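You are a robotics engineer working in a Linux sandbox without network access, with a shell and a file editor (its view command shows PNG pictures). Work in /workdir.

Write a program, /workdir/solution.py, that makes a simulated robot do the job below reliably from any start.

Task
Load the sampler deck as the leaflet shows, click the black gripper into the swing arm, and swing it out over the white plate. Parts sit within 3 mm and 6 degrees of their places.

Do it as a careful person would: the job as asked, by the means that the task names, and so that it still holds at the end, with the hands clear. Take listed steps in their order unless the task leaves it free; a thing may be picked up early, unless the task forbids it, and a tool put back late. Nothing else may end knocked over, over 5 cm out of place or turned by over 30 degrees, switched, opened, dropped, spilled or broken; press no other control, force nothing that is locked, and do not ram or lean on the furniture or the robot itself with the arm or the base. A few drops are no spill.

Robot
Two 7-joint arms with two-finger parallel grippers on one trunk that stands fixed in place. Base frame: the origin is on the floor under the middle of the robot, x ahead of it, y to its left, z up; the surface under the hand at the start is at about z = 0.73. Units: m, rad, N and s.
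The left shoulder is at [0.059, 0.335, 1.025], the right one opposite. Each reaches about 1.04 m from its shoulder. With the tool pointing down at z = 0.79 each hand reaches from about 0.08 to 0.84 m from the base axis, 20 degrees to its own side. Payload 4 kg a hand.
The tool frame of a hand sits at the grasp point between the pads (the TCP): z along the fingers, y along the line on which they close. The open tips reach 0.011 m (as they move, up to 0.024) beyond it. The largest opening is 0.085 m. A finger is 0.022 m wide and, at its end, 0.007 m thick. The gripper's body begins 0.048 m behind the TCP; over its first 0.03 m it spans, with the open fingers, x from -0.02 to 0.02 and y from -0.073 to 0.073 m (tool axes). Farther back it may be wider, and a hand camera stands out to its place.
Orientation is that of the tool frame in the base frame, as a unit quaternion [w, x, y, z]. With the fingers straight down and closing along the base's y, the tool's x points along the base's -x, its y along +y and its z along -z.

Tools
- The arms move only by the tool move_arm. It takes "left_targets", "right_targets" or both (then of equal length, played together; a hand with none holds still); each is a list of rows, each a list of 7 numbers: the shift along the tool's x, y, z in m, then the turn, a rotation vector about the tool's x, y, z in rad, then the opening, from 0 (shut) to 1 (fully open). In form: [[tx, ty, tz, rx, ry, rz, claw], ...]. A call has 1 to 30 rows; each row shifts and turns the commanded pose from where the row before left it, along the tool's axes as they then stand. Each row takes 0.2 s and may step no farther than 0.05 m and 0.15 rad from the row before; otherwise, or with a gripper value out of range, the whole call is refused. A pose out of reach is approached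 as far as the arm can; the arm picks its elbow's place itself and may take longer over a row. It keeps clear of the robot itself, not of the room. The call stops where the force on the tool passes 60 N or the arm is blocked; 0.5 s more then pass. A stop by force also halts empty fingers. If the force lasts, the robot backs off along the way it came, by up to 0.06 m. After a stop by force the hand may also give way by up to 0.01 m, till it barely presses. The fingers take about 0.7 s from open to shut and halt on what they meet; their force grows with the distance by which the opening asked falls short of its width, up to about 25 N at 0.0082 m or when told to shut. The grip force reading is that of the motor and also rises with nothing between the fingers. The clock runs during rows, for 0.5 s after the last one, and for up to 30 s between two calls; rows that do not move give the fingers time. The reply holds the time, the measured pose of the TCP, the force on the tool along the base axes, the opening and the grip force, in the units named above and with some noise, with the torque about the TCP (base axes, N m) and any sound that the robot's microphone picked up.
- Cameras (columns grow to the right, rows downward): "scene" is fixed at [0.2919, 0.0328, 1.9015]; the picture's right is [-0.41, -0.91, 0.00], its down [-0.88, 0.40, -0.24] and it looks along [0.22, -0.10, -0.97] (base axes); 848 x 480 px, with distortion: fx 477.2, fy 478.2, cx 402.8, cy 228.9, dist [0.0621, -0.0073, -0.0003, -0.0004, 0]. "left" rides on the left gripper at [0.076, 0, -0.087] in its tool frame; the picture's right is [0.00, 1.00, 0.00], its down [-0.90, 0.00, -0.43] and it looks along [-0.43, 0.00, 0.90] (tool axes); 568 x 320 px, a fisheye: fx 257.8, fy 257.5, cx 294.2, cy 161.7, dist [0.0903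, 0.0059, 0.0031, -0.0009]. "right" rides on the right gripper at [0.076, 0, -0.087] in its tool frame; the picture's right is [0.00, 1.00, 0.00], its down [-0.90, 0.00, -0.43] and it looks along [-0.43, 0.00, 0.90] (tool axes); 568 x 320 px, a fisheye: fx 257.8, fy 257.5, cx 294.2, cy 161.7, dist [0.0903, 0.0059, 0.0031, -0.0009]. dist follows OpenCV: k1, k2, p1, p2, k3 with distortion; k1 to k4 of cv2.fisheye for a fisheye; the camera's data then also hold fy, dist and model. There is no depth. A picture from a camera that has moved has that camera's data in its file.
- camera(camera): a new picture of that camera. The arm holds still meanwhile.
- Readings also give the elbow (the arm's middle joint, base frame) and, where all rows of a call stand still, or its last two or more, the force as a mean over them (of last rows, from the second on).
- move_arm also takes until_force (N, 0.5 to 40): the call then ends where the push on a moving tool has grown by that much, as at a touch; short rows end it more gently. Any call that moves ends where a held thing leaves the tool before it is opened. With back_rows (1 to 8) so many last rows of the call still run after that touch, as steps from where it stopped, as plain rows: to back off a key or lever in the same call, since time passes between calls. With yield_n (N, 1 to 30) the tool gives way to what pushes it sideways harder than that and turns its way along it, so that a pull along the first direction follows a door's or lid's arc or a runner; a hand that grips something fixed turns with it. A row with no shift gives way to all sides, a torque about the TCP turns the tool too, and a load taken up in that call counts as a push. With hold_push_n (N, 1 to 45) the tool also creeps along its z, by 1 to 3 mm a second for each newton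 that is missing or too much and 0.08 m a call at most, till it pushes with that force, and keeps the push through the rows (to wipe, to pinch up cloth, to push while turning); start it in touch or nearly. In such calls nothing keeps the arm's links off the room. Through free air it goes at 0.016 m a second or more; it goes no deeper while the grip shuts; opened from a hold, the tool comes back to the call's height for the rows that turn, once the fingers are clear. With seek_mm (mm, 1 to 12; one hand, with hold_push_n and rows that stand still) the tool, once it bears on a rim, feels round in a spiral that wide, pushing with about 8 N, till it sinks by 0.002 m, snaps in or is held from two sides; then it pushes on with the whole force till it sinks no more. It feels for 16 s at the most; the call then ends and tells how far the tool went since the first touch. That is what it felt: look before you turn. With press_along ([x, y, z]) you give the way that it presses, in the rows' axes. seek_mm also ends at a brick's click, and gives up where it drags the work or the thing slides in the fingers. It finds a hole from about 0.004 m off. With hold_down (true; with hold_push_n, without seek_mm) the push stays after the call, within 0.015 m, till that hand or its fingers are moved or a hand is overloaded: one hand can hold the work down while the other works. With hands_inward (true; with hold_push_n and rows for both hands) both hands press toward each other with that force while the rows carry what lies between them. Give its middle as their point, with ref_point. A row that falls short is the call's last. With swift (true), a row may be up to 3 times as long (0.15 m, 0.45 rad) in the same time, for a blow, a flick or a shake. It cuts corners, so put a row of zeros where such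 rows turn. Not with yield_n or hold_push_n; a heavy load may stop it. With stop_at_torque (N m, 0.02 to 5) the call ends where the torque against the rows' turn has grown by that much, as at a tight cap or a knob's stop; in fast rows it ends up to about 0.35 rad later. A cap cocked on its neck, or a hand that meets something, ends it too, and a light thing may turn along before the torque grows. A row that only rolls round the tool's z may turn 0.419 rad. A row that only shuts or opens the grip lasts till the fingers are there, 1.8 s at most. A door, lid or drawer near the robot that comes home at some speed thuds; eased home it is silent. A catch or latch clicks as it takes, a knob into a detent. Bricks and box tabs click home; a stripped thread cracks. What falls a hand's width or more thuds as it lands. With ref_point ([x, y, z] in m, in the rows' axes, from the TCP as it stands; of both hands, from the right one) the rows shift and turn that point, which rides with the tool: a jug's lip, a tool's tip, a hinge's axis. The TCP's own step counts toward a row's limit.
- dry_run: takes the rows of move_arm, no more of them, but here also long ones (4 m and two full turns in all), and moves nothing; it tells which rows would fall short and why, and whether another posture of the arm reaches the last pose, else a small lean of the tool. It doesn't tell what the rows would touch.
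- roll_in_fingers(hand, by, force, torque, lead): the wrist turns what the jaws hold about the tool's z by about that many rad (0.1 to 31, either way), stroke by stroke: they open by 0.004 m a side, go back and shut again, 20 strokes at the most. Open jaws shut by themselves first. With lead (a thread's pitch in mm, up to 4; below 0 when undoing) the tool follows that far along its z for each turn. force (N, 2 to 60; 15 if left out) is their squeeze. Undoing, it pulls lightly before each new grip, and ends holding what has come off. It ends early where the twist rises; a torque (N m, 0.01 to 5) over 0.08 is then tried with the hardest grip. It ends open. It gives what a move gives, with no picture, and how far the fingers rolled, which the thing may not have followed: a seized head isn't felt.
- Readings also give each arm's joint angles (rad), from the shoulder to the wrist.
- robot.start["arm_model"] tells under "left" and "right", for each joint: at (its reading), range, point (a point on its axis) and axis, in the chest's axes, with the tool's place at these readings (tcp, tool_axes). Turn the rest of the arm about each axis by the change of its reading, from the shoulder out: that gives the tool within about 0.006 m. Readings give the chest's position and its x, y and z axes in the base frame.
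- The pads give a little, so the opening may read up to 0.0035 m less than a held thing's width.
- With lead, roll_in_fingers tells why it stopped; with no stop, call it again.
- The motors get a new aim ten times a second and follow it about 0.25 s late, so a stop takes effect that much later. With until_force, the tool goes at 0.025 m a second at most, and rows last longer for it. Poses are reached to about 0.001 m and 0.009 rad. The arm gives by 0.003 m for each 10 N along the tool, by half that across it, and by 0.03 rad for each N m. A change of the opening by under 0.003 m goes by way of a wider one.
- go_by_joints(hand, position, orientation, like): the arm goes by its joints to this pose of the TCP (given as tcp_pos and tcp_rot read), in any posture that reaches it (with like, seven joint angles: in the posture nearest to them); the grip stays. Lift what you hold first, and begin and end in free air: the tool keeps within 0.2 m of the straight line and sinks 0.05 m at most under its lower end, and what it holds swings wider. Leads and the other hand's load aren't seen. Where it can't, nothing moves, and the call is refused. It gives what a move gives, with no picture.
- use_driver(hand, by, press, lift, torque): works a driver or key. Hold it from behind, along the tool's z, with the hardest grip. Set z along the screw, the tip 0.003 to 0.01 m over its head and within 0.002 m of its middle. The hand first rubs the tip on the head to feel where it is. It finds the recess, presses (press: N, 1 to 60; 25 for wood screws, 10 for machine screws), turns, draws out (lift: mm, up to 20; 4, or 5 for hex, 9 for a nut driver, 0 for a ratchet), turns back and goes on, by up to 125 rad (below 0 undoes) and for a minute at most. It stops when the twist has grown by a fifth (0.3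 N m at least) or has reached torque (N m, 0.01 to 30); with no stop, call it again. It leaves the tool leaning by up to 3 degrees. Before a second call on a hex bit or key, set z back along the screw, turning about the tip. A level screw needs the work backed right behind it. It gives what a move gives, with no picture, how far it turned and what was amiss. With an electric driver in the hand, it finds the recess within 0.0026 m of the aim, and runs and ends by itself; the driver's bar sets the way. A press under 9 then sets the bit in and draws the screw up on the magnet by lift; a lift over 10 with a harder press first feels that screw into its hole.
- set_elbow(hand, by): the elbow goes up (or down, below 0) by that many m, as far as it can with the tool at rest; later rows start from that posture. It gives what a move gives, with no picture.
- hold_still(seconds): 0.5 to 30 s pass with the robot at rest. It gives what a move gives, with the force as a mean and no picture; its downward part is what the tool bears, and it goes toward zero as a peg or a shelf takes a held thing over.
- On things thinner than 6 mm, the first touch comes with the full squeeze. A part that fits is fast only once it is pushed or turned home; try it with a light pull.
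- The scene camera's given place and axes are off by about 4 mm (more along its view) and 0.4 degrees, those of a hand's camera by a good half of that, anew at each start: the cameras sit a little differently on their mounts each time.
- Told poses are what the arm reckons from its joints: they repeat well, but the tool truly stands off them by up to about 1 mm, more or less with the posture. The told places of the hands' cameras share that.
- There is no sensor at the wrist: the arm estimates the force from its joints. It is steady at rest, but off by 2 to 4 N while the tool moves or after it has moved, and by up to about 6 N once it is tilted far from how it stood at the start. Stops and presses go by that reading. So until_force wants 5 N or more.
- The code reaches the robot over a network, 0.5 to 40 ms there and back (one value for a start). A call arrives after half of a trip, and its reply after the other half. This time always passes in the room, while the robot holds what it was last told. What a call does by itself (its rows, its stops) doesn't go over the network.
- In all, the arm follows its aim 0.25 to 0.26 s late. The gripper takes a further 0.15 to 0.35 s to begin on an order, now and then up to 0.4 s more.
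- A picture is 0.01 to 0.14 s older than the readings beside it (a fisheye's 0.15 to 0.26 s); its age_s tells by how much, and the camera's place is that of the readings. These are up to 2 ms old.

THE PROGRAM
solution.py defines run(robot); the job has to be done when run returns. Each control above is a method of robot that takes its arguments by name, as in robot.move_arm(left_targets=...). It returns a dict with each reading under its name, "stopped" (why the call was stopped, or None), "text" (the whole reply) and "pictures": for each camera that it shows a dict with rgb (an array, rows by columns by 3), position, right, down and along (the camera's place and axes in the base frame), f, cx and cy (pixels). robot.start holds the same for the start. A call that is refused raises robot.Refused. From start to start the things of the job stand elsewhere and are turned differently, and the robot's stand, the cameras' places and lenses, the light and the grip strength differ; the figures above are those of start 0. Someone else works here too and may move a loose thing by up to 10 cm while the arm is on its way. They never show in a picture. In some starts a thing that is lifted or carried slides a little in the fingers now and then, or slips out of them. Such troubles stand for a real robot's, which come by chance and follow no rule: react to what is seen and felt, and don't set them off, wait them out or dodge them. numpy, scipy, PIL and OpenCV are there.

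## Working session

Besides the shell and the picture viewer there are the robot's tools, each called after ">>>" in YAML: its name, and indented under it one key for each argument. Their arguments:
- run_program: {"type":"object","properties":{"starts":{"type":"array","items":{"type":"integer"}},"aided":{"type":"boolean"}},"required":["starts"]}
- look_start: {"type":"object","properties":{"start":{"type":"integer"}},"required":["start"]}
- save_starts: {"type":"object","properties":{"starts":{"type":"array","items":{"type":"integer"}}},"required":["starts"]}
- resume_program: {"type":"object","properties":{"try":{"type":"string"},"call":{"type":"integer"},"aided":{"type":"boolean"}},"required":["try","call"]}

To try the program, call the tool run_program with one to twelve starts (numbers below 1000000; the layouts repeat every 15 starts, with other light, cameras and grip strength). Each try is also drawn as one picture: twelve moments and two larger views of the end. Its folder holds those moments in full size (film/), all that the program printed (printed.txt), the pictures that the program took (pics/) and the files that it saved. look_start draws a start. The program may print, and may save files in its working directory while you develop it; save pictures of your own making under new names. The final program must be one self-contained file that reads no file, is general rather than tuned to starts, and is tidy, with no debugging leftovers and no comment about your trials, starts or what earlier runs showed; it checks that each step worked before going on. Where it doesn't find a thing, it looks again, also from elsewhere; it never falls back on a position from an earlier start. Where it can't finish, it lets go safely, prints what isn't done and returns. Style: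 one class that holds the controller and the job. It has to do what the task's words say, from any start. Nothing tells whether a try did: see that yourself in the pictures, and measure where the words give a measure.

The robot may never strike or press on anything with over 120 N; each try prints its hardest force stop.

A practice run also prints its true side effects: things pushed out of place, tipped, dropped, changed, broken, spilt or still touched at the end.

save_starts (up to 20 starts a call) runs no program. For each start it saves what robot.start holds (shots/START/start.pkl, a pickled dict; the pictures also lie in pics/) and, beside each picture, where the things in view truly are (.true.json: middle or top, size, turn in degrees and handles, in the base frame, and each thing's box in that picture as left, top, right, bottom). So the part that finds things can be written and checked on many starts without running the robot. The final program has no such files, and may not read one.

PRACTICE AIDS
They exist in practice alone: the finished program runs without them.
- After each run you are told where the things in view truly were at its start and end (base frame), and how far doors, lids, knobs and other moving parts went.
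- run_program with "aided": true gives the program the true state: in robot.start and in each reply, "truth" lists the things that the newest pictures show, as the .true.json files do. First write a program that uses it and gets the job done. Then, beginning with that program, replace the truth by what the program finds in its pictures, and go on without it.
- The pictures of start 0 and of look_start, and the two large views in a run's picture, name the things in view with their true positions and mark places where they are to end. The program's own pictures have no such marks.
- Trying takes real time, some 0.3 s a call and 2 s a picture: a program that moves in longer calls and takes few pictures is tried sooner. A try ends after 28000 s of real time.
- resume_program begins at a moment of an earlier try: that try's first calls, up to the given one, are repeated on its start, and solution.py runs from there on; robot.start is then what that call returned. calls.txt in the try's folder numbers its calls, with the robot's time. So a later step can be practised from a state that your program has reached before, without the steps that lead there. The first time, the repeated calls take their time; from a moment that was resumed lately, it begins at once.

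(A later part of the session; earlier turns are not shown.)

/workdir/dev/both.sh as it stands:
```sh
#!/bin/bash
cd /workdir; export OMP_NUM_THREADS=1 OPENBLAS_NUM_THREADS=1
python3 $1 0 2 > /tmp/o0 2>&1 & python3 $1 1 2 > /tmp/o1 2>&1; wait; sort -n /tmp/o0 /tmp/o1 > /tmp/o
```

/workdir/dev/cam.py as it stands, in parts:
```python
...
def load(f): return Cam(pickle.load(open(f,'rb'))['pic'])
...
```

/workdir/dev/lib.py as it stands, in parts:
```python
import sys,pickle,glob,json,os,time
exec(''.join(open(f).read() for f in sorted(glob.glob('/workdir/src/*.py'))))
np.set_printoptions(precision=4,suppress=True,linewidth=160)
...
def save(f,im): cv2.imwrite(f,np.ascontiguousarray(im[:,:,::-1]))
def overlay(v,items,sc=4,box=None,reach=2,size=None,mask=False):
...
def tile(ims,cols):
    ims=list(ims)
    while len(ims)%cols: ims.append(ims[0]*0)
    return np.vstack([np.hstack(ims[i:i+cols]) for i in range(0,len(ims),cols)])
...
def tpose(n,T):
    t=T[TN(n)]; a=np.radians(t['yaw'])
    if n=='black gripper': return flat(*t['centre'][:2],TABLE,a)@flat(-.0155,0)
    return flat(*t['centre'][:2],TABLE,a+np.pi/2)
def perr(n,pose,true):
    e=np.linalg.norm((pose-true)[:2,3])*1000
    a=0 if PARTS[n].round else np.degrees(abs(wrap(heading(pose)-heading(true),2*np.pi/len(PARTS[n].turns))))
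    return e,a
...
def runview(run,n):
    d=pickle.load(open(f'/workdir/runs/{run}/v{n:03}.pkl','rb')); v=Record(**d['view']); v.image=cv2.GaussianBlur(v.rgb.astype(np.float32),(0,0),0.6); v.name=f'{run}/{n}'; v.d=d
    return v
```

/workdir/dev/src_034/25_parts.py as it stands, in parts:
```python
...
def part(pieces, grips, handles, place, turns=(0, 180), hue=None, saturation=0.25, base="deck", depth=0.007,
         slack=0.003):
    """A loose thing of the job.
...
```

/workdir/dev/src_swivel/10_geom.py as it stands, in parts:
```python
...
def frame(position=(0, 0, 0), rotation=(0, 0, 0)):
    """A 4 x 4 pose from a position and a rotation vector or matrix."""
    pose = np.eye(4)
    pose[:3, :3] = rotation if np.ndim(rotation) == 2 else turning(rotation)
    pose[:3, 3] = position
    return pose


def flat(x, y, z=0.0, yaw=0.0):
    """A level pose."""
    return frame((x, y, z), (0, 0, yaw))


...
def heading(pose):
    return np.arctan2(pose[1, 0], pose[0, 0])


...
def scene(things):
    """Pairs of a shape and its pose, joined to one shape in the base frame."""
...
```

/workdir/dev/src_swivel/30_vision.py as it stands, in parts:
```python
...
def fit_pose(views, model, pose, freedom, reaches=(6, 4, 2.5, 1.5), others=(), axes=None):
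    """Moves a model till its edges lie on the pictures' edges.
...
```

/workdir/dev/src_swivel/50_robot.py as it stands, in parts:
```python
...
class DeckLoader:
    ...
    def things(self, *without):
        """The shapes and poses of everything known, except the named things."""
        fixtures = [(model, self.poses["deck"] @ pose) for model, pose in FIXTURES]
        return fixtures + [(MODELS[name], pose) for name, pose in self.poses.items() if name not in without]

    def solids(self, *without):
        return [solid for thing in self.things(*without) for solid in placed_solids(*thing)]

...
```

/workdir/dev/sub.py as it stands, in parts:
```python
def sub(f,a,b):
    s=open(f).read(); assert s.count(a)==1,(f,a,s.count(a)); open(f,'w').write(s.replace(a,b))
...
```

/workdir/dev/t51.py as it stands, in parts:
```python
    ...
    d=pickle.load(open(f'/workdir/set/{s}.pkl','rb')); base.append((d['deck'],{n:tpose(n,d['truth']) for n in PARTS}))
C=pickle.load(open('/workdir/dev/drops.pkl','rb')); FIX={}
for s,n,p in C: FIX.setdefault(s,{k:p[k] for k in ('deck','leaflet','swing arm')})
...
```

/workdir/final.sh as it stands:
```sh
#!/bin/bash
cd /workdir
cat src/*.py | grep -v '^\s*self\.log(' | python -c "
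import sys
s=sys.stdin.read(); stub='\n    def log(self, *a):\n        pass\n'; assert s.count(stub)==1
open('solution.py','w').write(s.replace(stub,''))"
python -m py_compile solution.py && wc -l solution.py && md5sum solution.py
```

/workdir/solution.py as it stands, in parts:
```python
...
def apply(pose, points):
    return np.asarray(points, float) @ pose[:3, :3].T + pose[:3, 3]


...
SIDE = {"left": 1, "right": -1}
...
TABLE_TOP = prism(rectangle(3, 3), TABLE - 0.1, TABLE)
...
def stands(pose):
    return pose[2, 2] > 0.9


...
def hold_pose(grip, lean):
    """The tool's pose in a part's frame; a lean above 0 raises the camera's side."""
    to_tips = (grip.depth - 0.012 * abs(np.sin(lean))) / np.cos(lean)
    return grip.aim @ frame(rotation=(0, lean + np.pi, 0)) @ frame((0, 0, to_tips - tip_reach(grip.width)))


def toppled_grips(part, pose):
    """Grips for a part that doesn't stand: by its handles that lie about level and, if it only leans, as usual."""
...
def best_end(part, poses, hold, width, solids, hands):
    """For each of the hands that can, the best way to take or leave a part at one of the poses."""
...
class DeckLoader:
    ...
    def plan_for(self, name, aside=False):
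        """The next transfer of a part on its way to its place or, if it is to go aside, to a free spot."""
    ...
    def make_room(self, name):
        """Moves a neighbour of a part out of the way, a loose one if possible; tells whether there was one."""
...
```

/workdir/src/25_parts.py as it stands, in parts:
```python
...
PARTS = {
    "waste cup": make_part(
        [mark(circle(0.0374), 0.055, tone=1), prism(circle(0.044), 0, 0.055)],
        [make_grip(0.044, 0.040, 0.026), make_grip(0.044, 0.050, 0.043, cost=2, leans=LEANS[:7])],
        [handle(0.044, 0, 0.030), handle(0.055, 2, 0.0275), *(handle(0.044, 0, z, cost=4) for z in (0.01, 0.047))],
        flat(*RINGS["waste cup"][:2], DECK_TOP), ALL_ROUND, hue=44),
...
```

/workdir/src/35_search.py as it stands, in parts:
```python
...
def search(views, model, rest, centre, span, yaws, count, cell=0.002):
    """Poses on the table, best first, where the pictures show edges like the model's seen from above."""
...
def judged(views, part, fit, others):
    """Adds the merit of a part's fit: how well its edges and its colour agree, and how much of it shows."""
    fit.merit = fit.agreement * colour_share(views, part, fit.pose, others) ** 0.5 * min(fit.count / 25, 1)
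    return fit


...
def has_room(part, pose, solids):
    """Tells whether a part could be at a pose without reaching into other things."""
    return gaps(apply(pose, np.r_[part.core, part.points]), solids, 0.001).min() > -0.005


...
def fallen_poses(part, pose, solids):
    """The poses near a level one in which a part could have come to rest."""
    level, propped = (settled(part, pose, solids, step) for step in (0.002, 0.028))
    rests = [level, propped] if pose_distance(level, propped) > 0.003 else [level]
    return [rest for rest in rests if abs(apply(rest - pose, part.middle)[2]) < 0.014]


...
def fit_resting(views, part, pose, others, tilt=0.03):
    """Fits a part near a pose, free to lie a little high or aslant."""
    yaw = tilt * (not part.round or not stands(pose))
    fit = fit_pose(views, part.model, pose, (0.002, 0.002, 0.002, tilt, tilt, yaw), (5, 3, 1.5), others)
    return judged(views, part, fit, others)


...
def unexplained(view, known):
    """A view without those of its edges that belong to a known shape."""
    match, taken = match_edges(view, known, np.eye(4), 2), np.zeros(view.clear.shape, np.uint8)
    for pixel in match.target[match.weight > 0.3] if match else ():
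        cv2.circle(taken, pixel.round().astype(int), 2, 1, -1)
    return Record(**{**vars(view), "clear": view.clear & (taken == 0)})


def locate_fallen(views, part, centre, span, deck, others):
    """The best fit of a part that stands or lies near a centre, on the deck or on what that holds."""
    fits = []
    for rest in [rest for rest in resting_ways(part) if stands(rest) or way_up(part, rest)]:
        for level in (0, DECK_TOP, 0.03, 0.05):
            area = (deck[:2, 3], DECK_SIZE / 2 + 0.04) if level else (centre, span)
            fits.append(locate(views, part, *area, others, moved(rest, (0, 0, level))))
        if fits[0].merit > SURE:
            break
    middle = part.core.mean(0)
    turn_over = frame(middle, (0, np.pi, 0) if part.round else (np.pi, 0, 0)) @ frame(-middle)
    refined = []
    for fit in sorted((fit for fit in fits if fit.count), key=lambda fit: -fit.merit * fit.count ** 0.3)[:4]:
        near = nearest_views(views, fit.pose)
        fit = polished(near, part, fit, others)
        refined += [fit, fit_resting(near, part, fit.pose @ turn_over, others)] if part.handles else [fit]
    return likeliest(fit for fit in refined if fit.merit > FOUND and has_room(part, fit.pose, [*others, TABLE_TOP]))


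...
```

```bash
cd /workdir && cat > dev/t55.py <<'EOF'
exec(open('/workdir/dev/lib.py').read())
V=[runview('053_start38',k) for k in (70,71,72)]; W=runview('053_start38',73)
n='black gripper'; P=PARTS[n]; L=object.__new__(DeckLoader); L.poses=dict(W.d['poses']); wrong=L.poses.pop(n); L.seated=W.d['seated']; L.strays=[]
true=tpose(n,W.d['fresh']); print('wrong',wrong[:2,3],np.degrees(heading(wrong)),'true',true[:2,3],np.degrees(heading(true)))
S=L.solids(); known=scene(L.things()); U=[unexplained(v,known) for v in V]
for tag,vs in (('raw',V),('unexpl',U),('close',[W])):
    for a in (0,90,180,270):
        f=judged(vs,P,fit_pose(vs,P.model,wrong@flat(0,0,0,np.radians(a)),(0.004,0.004,0,0,0,0.05),(3,2,1.5),S),S); print(tag,a,'%.2f'%f.merit,f.count,np.round(perr(n,f.pose,true)))
for g in search(U,P.model,np.eye(4),wrong[:2,3],(.17,.17),np.radians(np.arange(0,360,4)),8): print(np.round(perr(n,g.pose,true)),'%.3f'%g.score)
save('v/a.png',tile([overlay(v,[(P.model,wrong)],size=400) for v in V+[W]],4))
EOF
python dev/t55.py
```

```text
wrong [ 0.3935 -0.2309] -139.27356196641608 true [ 0.3933 -0.2322] 41.0
raw 0 0.51 475 [  1. 180.]
raw 90 0.27 566 [ 2. 92.]
raw 180 0.62 486 [1. 1.]
raw 270 0.33 476 [ 2. 88.]
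unexpl 0 0.51 475 [  1. 180.]
unexpl 90 0.27 566 [ 2. 92.]
unexpl 180 0.62 486 [1. 1.]
unexpl 270 0.33 476 [ 2. 88.]
close 0 0.60 174 [  1. 180.]
close 90 0.37 168 [ 1. 91.]
close 180 0.69 182 [1. 0.]
close 270 0.37 168 [ 1. 90.]
[1. 1.] 0.357
[ 35. 175.] 0.158
[32.  5.] 0.148
[34.  1.] 0.141
[ 34. 171.] 0.141
[140. 133.] 0.129
[38.  3.] 0.124
[124.  47.] 0.123
```

View /workdir/v/a.png

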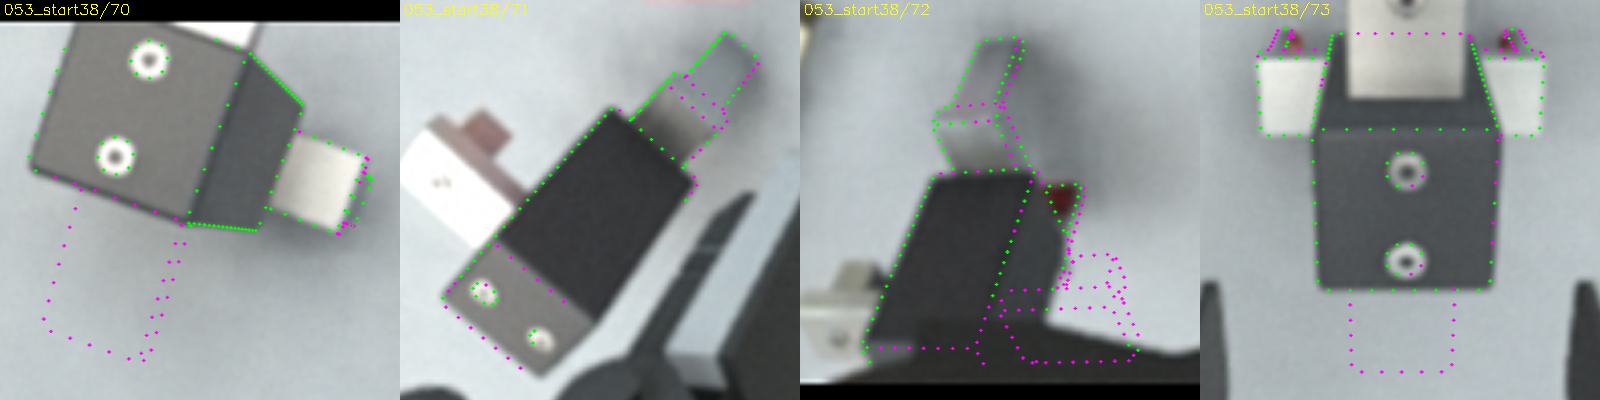

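```bash
cd /workdir && sed -n '/^25[0-2] /p' runs/053_start38/joints.txt | cut -c1-260; cat >> dev/t55.py <<'EOF'
last=np.array(eval([l for l in open('runs/053_start38/joints.txt') if l.startswith('250 ')][0].split('] [')[3].join('[]')))
print(last); deck=L.poses['deck']
for c in (last[:2],last[:2]+0.001,last[:2]+(0.001,0)):
    G=search(U,P.model,np.eye(4),c,(.17,.17),np.radians(np.arange(0,360,4)),3)
    print([(np.round(perr(n,g.pose,true)).tolist(),round(float(g.score),3),[has_room(P,p,known.solids) for p in fallen_poses(P,g.pose,known.solids)]) for g in G])
    f=locate_fallen(U,P,c,(.17,.17),deck,known.solids); print('->',np.round(perr(n,f.pose,true)),f.merit)
EOF
python dev/t55.py | tail -7
```

```text
250 move_arm [0.4093, 0.5591, 1.0012] [-0.14, 0.323, 0.602, 1.669, -0.195, 1.204, 0.784] [0.1939, 0.3551, 1.4232] [0.428, -0.3996, 0.8849] [-0.122, 0.37, 0.089, 1.986, -0.045, 0.791, 1.299] [0.2111, -0.3539, 1.4171]
251 move_arm [0.4087, 0.5595, 1.0014] [-0.14, 0.321, 0.602, 1.669, -0.195, 1.204, 0.784] [0.1939, 0.3551, 1.4232] [0.4265, -0.3983, 0.8847] [-0.12, 0.37, 0.089, 1.988, -0.044, 0.792, 1.297] [0.2111, -0.3539, 1.4171]
252 move_arm [0.4087, 0.5595, 1.0014] [-0.14, 0.321, 0.602, 1.669, -0.195, 1.204, 0.784] [0.1939, 0.3551, 1.4232] [0.4269, -0.3983, 0.9549] [-0.117, 0.26, 0.089, 1.871, -0.026, 1.019, 1.279] [0.168, -0.3479, 1.4311]
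[ 0.428  -0.3996  0.8849]
[([1.0, 179.0], 0.164, [np.True_]), ([326.0, 41.0], 0.161, [np.False_]), ([347.0, 57.0], 0.125, [np.False_])]
-> [  1. 180.] 0.5121399699466197
[([2.0, 179.0], 0.168, [np.True_]), ([327.0, 41.0], 0.16, [np.False_]), ([347.0, 53.0], 0.127, [np.False_])]
-> [  1. 180.] 0.5116821838344753
[([1.0, 179.0], 0.167, [np.True_]), ([330.0, 37.0], 0.157, [np.False_]), ([348.0, 53.0], 0.126, [np.False_])]
-> [  1. 180.] 0.5113945585196762
```

```bash
cd /workdir && cp -r src dev/src_pre53 && python - <<'EOF'
exec(open('dev/sub.py').read())
sub('src/35_search.py',"""    turn_over = frame(middle, (0, np.pi, 0) if part.round else (np.pi, 0, 0)) @ frame(-middle)
""","""    axes = np.eye(3)[[1] if part.round or part.long else [0, 1, 2]] if part.handles else []
    half_turns = [frame(middle, np.pi * axis) @ frame(-middle) for axis in axes]
""")
sub('src/35_search.py',"""        refined += [fit, fit_resting(near, part, fit.pose @ turn_over, others)] if part.handles else [fit]
""","""        refined += [fit, *(fit_resting(near, part, fit.pose @ half_turn, others) for half_turn in half_turns)]
""")
EOF
python dev/t55.py | tail -6 | grep '^->' ; grep -l "astray" dev/t*.py; cat dev/mkastray.py | head -30; ls -la dev/*.pkl
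```

```text
-> [2. 1.] 0.649343251702678
-> [2. 1.] 0.6482495125271661
-> [2. 1.] 0.650605431627538
dev/t25.py
dev/t33.py
dev/t34.py
dev/t35.py
exec(open('/workdir/dev/lib.py').read())
import re
out=[]
for d in [x for p in sys.argv[1:] for x in sorted(glob.glob(f'/workdir/runs/{p}*'))]:
    run=os.path.basename(d); cams=[int(l.split()[0]) for l in open(d+'/calls.txt') if 'camera' in l and l.split()[0].isdigit()]
    prev={}
    for l in open(d+'/log.txt'):
        m=re.match(r'\[(\d+) \d+s\] astray (\w+ \w+) m ([\d.]+)',l)
        if not m: continue
        call,name=int(m.group(1)),m.group(2); n=sum(c<=call for c in cams)
        if cams[n-1]-cams[n-2]==1: continue
        v=runview(run,n); t=None
        for i in (n-2,n-1,n): t=runview(run,i).d['fresh'].get(TN(name)) or t
        key=str(t and (np.round(np.array(t['centre'])/0.004).tolist(),t['tilt']//5)) if t else l.split('[')[2][:3]
        if prev.get(name)==key: continue
        prev[name]=key
        V=[runview(run,i) for i in (n-2,n-1,n)]
        c=V[1].pose[:3,3]+V[1].pose[:3,2]*(TABLE-V[1].pose[2,3])/V[1].pose[2,2]
        out.append(dict(run=run,n=n,name=name,centre=c[:2],truth=t,old=l.strip()[:120]))
pickle.dump(out,open('/workdir/dev/astray.pkl','wb')); print(len(out), sum(o['truth'] is not None for o in out))
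-rw-r--r-- 1 agent agent  48569 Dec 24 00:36 dev/astray.pkl
-rw-r--r-- 1 agent agent  27434 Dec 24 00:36 dev/astray_old.pkl
-rw-r--r-- 1 agent agent 714870 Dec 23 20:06 dev/carries.pkl
-rw-r--r-- 1 agent agent   2884 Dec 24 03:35 dev/case122.pkl
-rw-r--r-- 1 agent agent 278581 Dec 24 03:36 dev/drops.pkl
-rw-r--r-- 1 agent agent  43025 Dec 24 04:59 dev/layouts.pkl
-rw-r--r-- 1 agent agent   5053 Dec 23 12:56 dev/mounts.pkl
-rw-r--r-- 1 agent agent   2710 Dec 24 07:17 dev/p38.pkl
```

```bash
cd /workdir && cat dev/t33.py; echo ----; cat dev/t35.py | head -20; python -c "
import pickle,collections
A=pickle.load(open('dev/astray.pkl','rb')); print(len(A),collections.Counter(a['name'] for a in A))"
```

```text
exec(open('/workdir/dev/lib.py').read())
A=pickle.load(open('/workdir/dev/astray.pkl','rb'))
idx=range(int(sys.argv[1]),len(A),int(sys.argv[2])) if sys.argv[1]!='=' else [int(x) for x in sys.argv[2:]]
ims=[]
for i in idx:
    a=A[i]; V=[runview(a['run'],k) for k in range(a['n']-2,a['n']+1)]; name=a['name']; t=a['truth']
    L=object.__new__(DeckLoader); L.poses=dict(V[-1].d['poses']); L.seated=list(V[-1].d['seated']); L.strays=[]; L.doubts={n:0 for n in PARTS}
    got=[]; L.log=lambda k,n,*r: got.append(r[0]) if k=='astray' else None
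    t0=time.time(); L.find_astray(name,V,a['centre'],(0.17,0.17)); f=got[0]; t0=time.time()-t0
    pickle.dump((name,dict(L.poses,**{name:f.pose}),L.seated,f.merit),open(f'/tmp/ast{i}.pkl','wb')) if f.merit else 0
    pickle.dump((name,t,[],vars(f)),open(f'/tmp/cand{i}.pkl','wb'))
    s='none'; ok='?'
    if f.merit>0:
        c=PARTS[name].model.corners; c=apply(f.pose,(c.min(0)+c.max(0))/2); tilt=np.degrees(np.arccos(np.clip(f.pose[2,2],-1,1)))
        s='m %.2f tilt %3.0f'%(f.merit,tilt)
        if t:
            e=np.linalg.norm(c-t['centre'])*1000; s+=' true %3d err %.0f'%(t['tilt'],e)
            ok=('ok' if f.merit>FOUND else 'WEAK') if e<4.5 and abs(tilt-t['tilt'])<6 else ('WRONG' if f.merit>FOUND else 'MISS')
        else: s+=' '+str(np.round(c,3))
        if sys.argv[1]=='=': ims+=[overlay(v,[(PARTS[name].model,f.pose)],size=260) for v in V]
    print(i,a['run'][:3]+a['run'][-2:],a['n'],name,ok,s,'%.0fs'%t0,L.strays or '',flush=True)
if ims: save('/workdir/v/a.png',tile(ims,6))
----
exec(open('/workdir/dev/lib.py').read())
A=pickle.load(open('/workdir/dev/astray.pkl','rb'))
_loc=locate; ims=[]
for i in map(int,sys.argv[1:]):
    a=A[i]; V=[runview(a['run'],k) for k in range(a['n']-2,a['n']+1)]; name=a['name']; t=a['truth']
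    L=object.__new__(DeckLoader); L.poses=dict(V[-1].d['poses']); L.seated=list(V[-1].d['seated']); L.strays=[]; L.doubts={n:0 for n in PARTS}
    got=[]; L.log=lambda k,n,*r: got.append(r[0]) if k=='astray' else None
    def desc(f):
        c=PARTS[name].model.corners; c=apply(f.pose,(c.min(0)+c.max(0))/2); tilt=np.degrees(np.arccos(np.clip(f.pose[2,2],-1,1)))
        return 'm %.2f tilt %3.0f err %s n %s'%(f.merit,tilt,np.round((c-t['centre'])*1000),getattr(f,'count',''))
    _pol=polished
    def polished(v,p,f,o):
        g=_pol(v,p,f,o); print('    ',desc(f),'->',desc(g)); return g
    print(i,name,t['tilt']); L.find_astray(name,V,a['centre'],(0.17,0.17)); print('  =>',desc(got[0])); polished=_pol
    ims+=[overlay(v,[(PARTS[name].model,got[0].pose)],size=260) for v in V]
save('/workdir/v/a.png',tile(ims,6))
135 Counter({'orange trough': 19, 'waste cup': 18, 'tip rack': 17, 'plate cover': 16, 'tube block': 10, 'blue trough': 10, 'green tube': 9, 'black gripper': 9, 'purple tube': 8, 'dye vial': 8, 'yellow tube': 5, 'red tube': 5, 'assay plate': 1})
```

```bash
cd /workdir && sed -i "s#glob.glob('/workdir/src/\*.py')#glob.glob(os.environ.get('SRC','/workdir/src')+'/*.py')#" dev/lib.py && head -2 dev/lib.py && dev/both.sh dev/t33.py && cp /tmp/o /tmp/new33 && SRC=/workdir/dev/src_041 dev/both.sh dev/t33.py && cp /tmp/o /tmp/old33; for f in old33 new33; do awk '{print $6}' /tmp/$f | sort | uniq -c | tr '\n' ' '; echo; done; diff <(sed 's/ [0-9]*s .*//' /tmp/old33) <(sed 's/ [0-9]*s .*//' /tmp/new33) | grep '^[<>]' | sort -k2,2n -s | head -70
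```

```text
import sys,pickle,glob,json,os,time
exec(''.join(open(f).read() for f in sorted(glob.glob(os.environ.get('SRC','/workdir/src')+'/*.py'))))
Still running in the background as job /tmp/bash_jobs.1000/f4f9424ea7c6 (pid 16852).
```

```bash
cd /workdir; J=/tmp/bash_jobs.1000/f4f9424ea7c6; cat $J/rc 2>/dev/null; cat $J/stdout; cat $J/stderr; wc -l /tmp/o0 /tmp/o1; ls -la /tmp/new33 /tmp/old33; md5sum solution.py
```

```text
0
import sys,pickle,glob,json,os,time
exec(''.join(open(f).read() for f in sorted(glob.glob(os.environ.get('SRC','/workdir/src')+'/*.py'))))
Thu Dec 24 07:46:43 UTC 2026
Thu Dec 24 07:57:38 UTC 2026
     19 ?       5 WRONG     111 ok 
     19 ?       5 WRONG     111 ok 
< 96 03361 188 black gripper ok m 0.65 tilt 106 true 106 err 0
> 96 03361 188 black gripper ok m 0.66 tilt 106 true 106 err 0
  68 /tmp/o0
  67 /tmp/o1
 135 total
-rw-r--r-- 1 agent agent 8592 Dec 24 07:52 /tmp/new33
-rw-r--r-- 1 agent agent 8591 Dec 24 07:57 /tmp/old33
ec73f0afad38aadd53de4a863affc608  solution.py
```

```bash
cd /workdir && ./final.sh && python dev/lint.py | grep -v "^shadow \(turn\|name\)"; awk 'length>120' solution.py; grep -n "self.log\|open(\|pickle" solution.py; cp solution.py dev/final_054.py; rm -rf dev/src_054; cp -r src dev/src_054; md5sum solution.py
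cat > dev/t56.py <<'EOF'
exec(open('/workdir/dev/lib.py').read())
C=pickle.load(open('/workdir/dev/drops.pkl','rb'))
def grippable(P,start,solids):
    for g in (P.grips if stands(start) else toppled_grips(P,start)):
        for lean in g.leans:
            if best_end(P,[start],hold_pose(g,lean),g.width,solids,SIDE): return True
    return False
for i in range(int(sys.argv[1]),len(C),int(sys.argv[2])):
    s,n,poses=C[i]; t0=time.time()
    L=object.__new__(DeckLoader); L.poses=dict(poses); L.failures=[]; L.seated=list(PARTS)[:list(PARTS).index(n)]; P=PARTS[n]; out=''
    L.carry_out=lambda o,p:L.poses.__setitem__(o,p.leave.pose)
    for go in range(7):
        plan=L.plan_for(n)
        if plan.hand and not plan.leave: out+='c'; break
        if plan.hand and stands(plan.leave.pose): out+='.'; break
        if plan.hand: L.poses[n]=plan.leave.pose; out+='l'
        elif out.count('r')<2 and L.make_room(n): out+='r'
        else: out+='G' if grippable(P,L.poses[n],L.solids(n)+[TABLE_TOP]) else 'X'; break
    print(i,s,n.replace(' ','_'),out,np.round(apply(inverse(poses['deck'])@poses[n],P.middle),3).tolist(),np.round(poses[n][2,:3],2).tolist(),'%.0fs'%(time.time()-t0),flush=True)
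EOF
(OMP_NUM_THREADS=1 OPENBLAS_NUM_THREADS=1 SRC=/workdir/dev/src_054 nohup nice -n 19 python dev/t56.py 0 1 > /tmp/t56.txt 2>&1 &)
```

```text
1942 solution.py
63cad6a21bc7043f4aa982174374d64a  solution.py
missing attrs set() unused {'__init__', 'run'}
63cad6a21bc7043f4aa982174374d64a  solution.py
```

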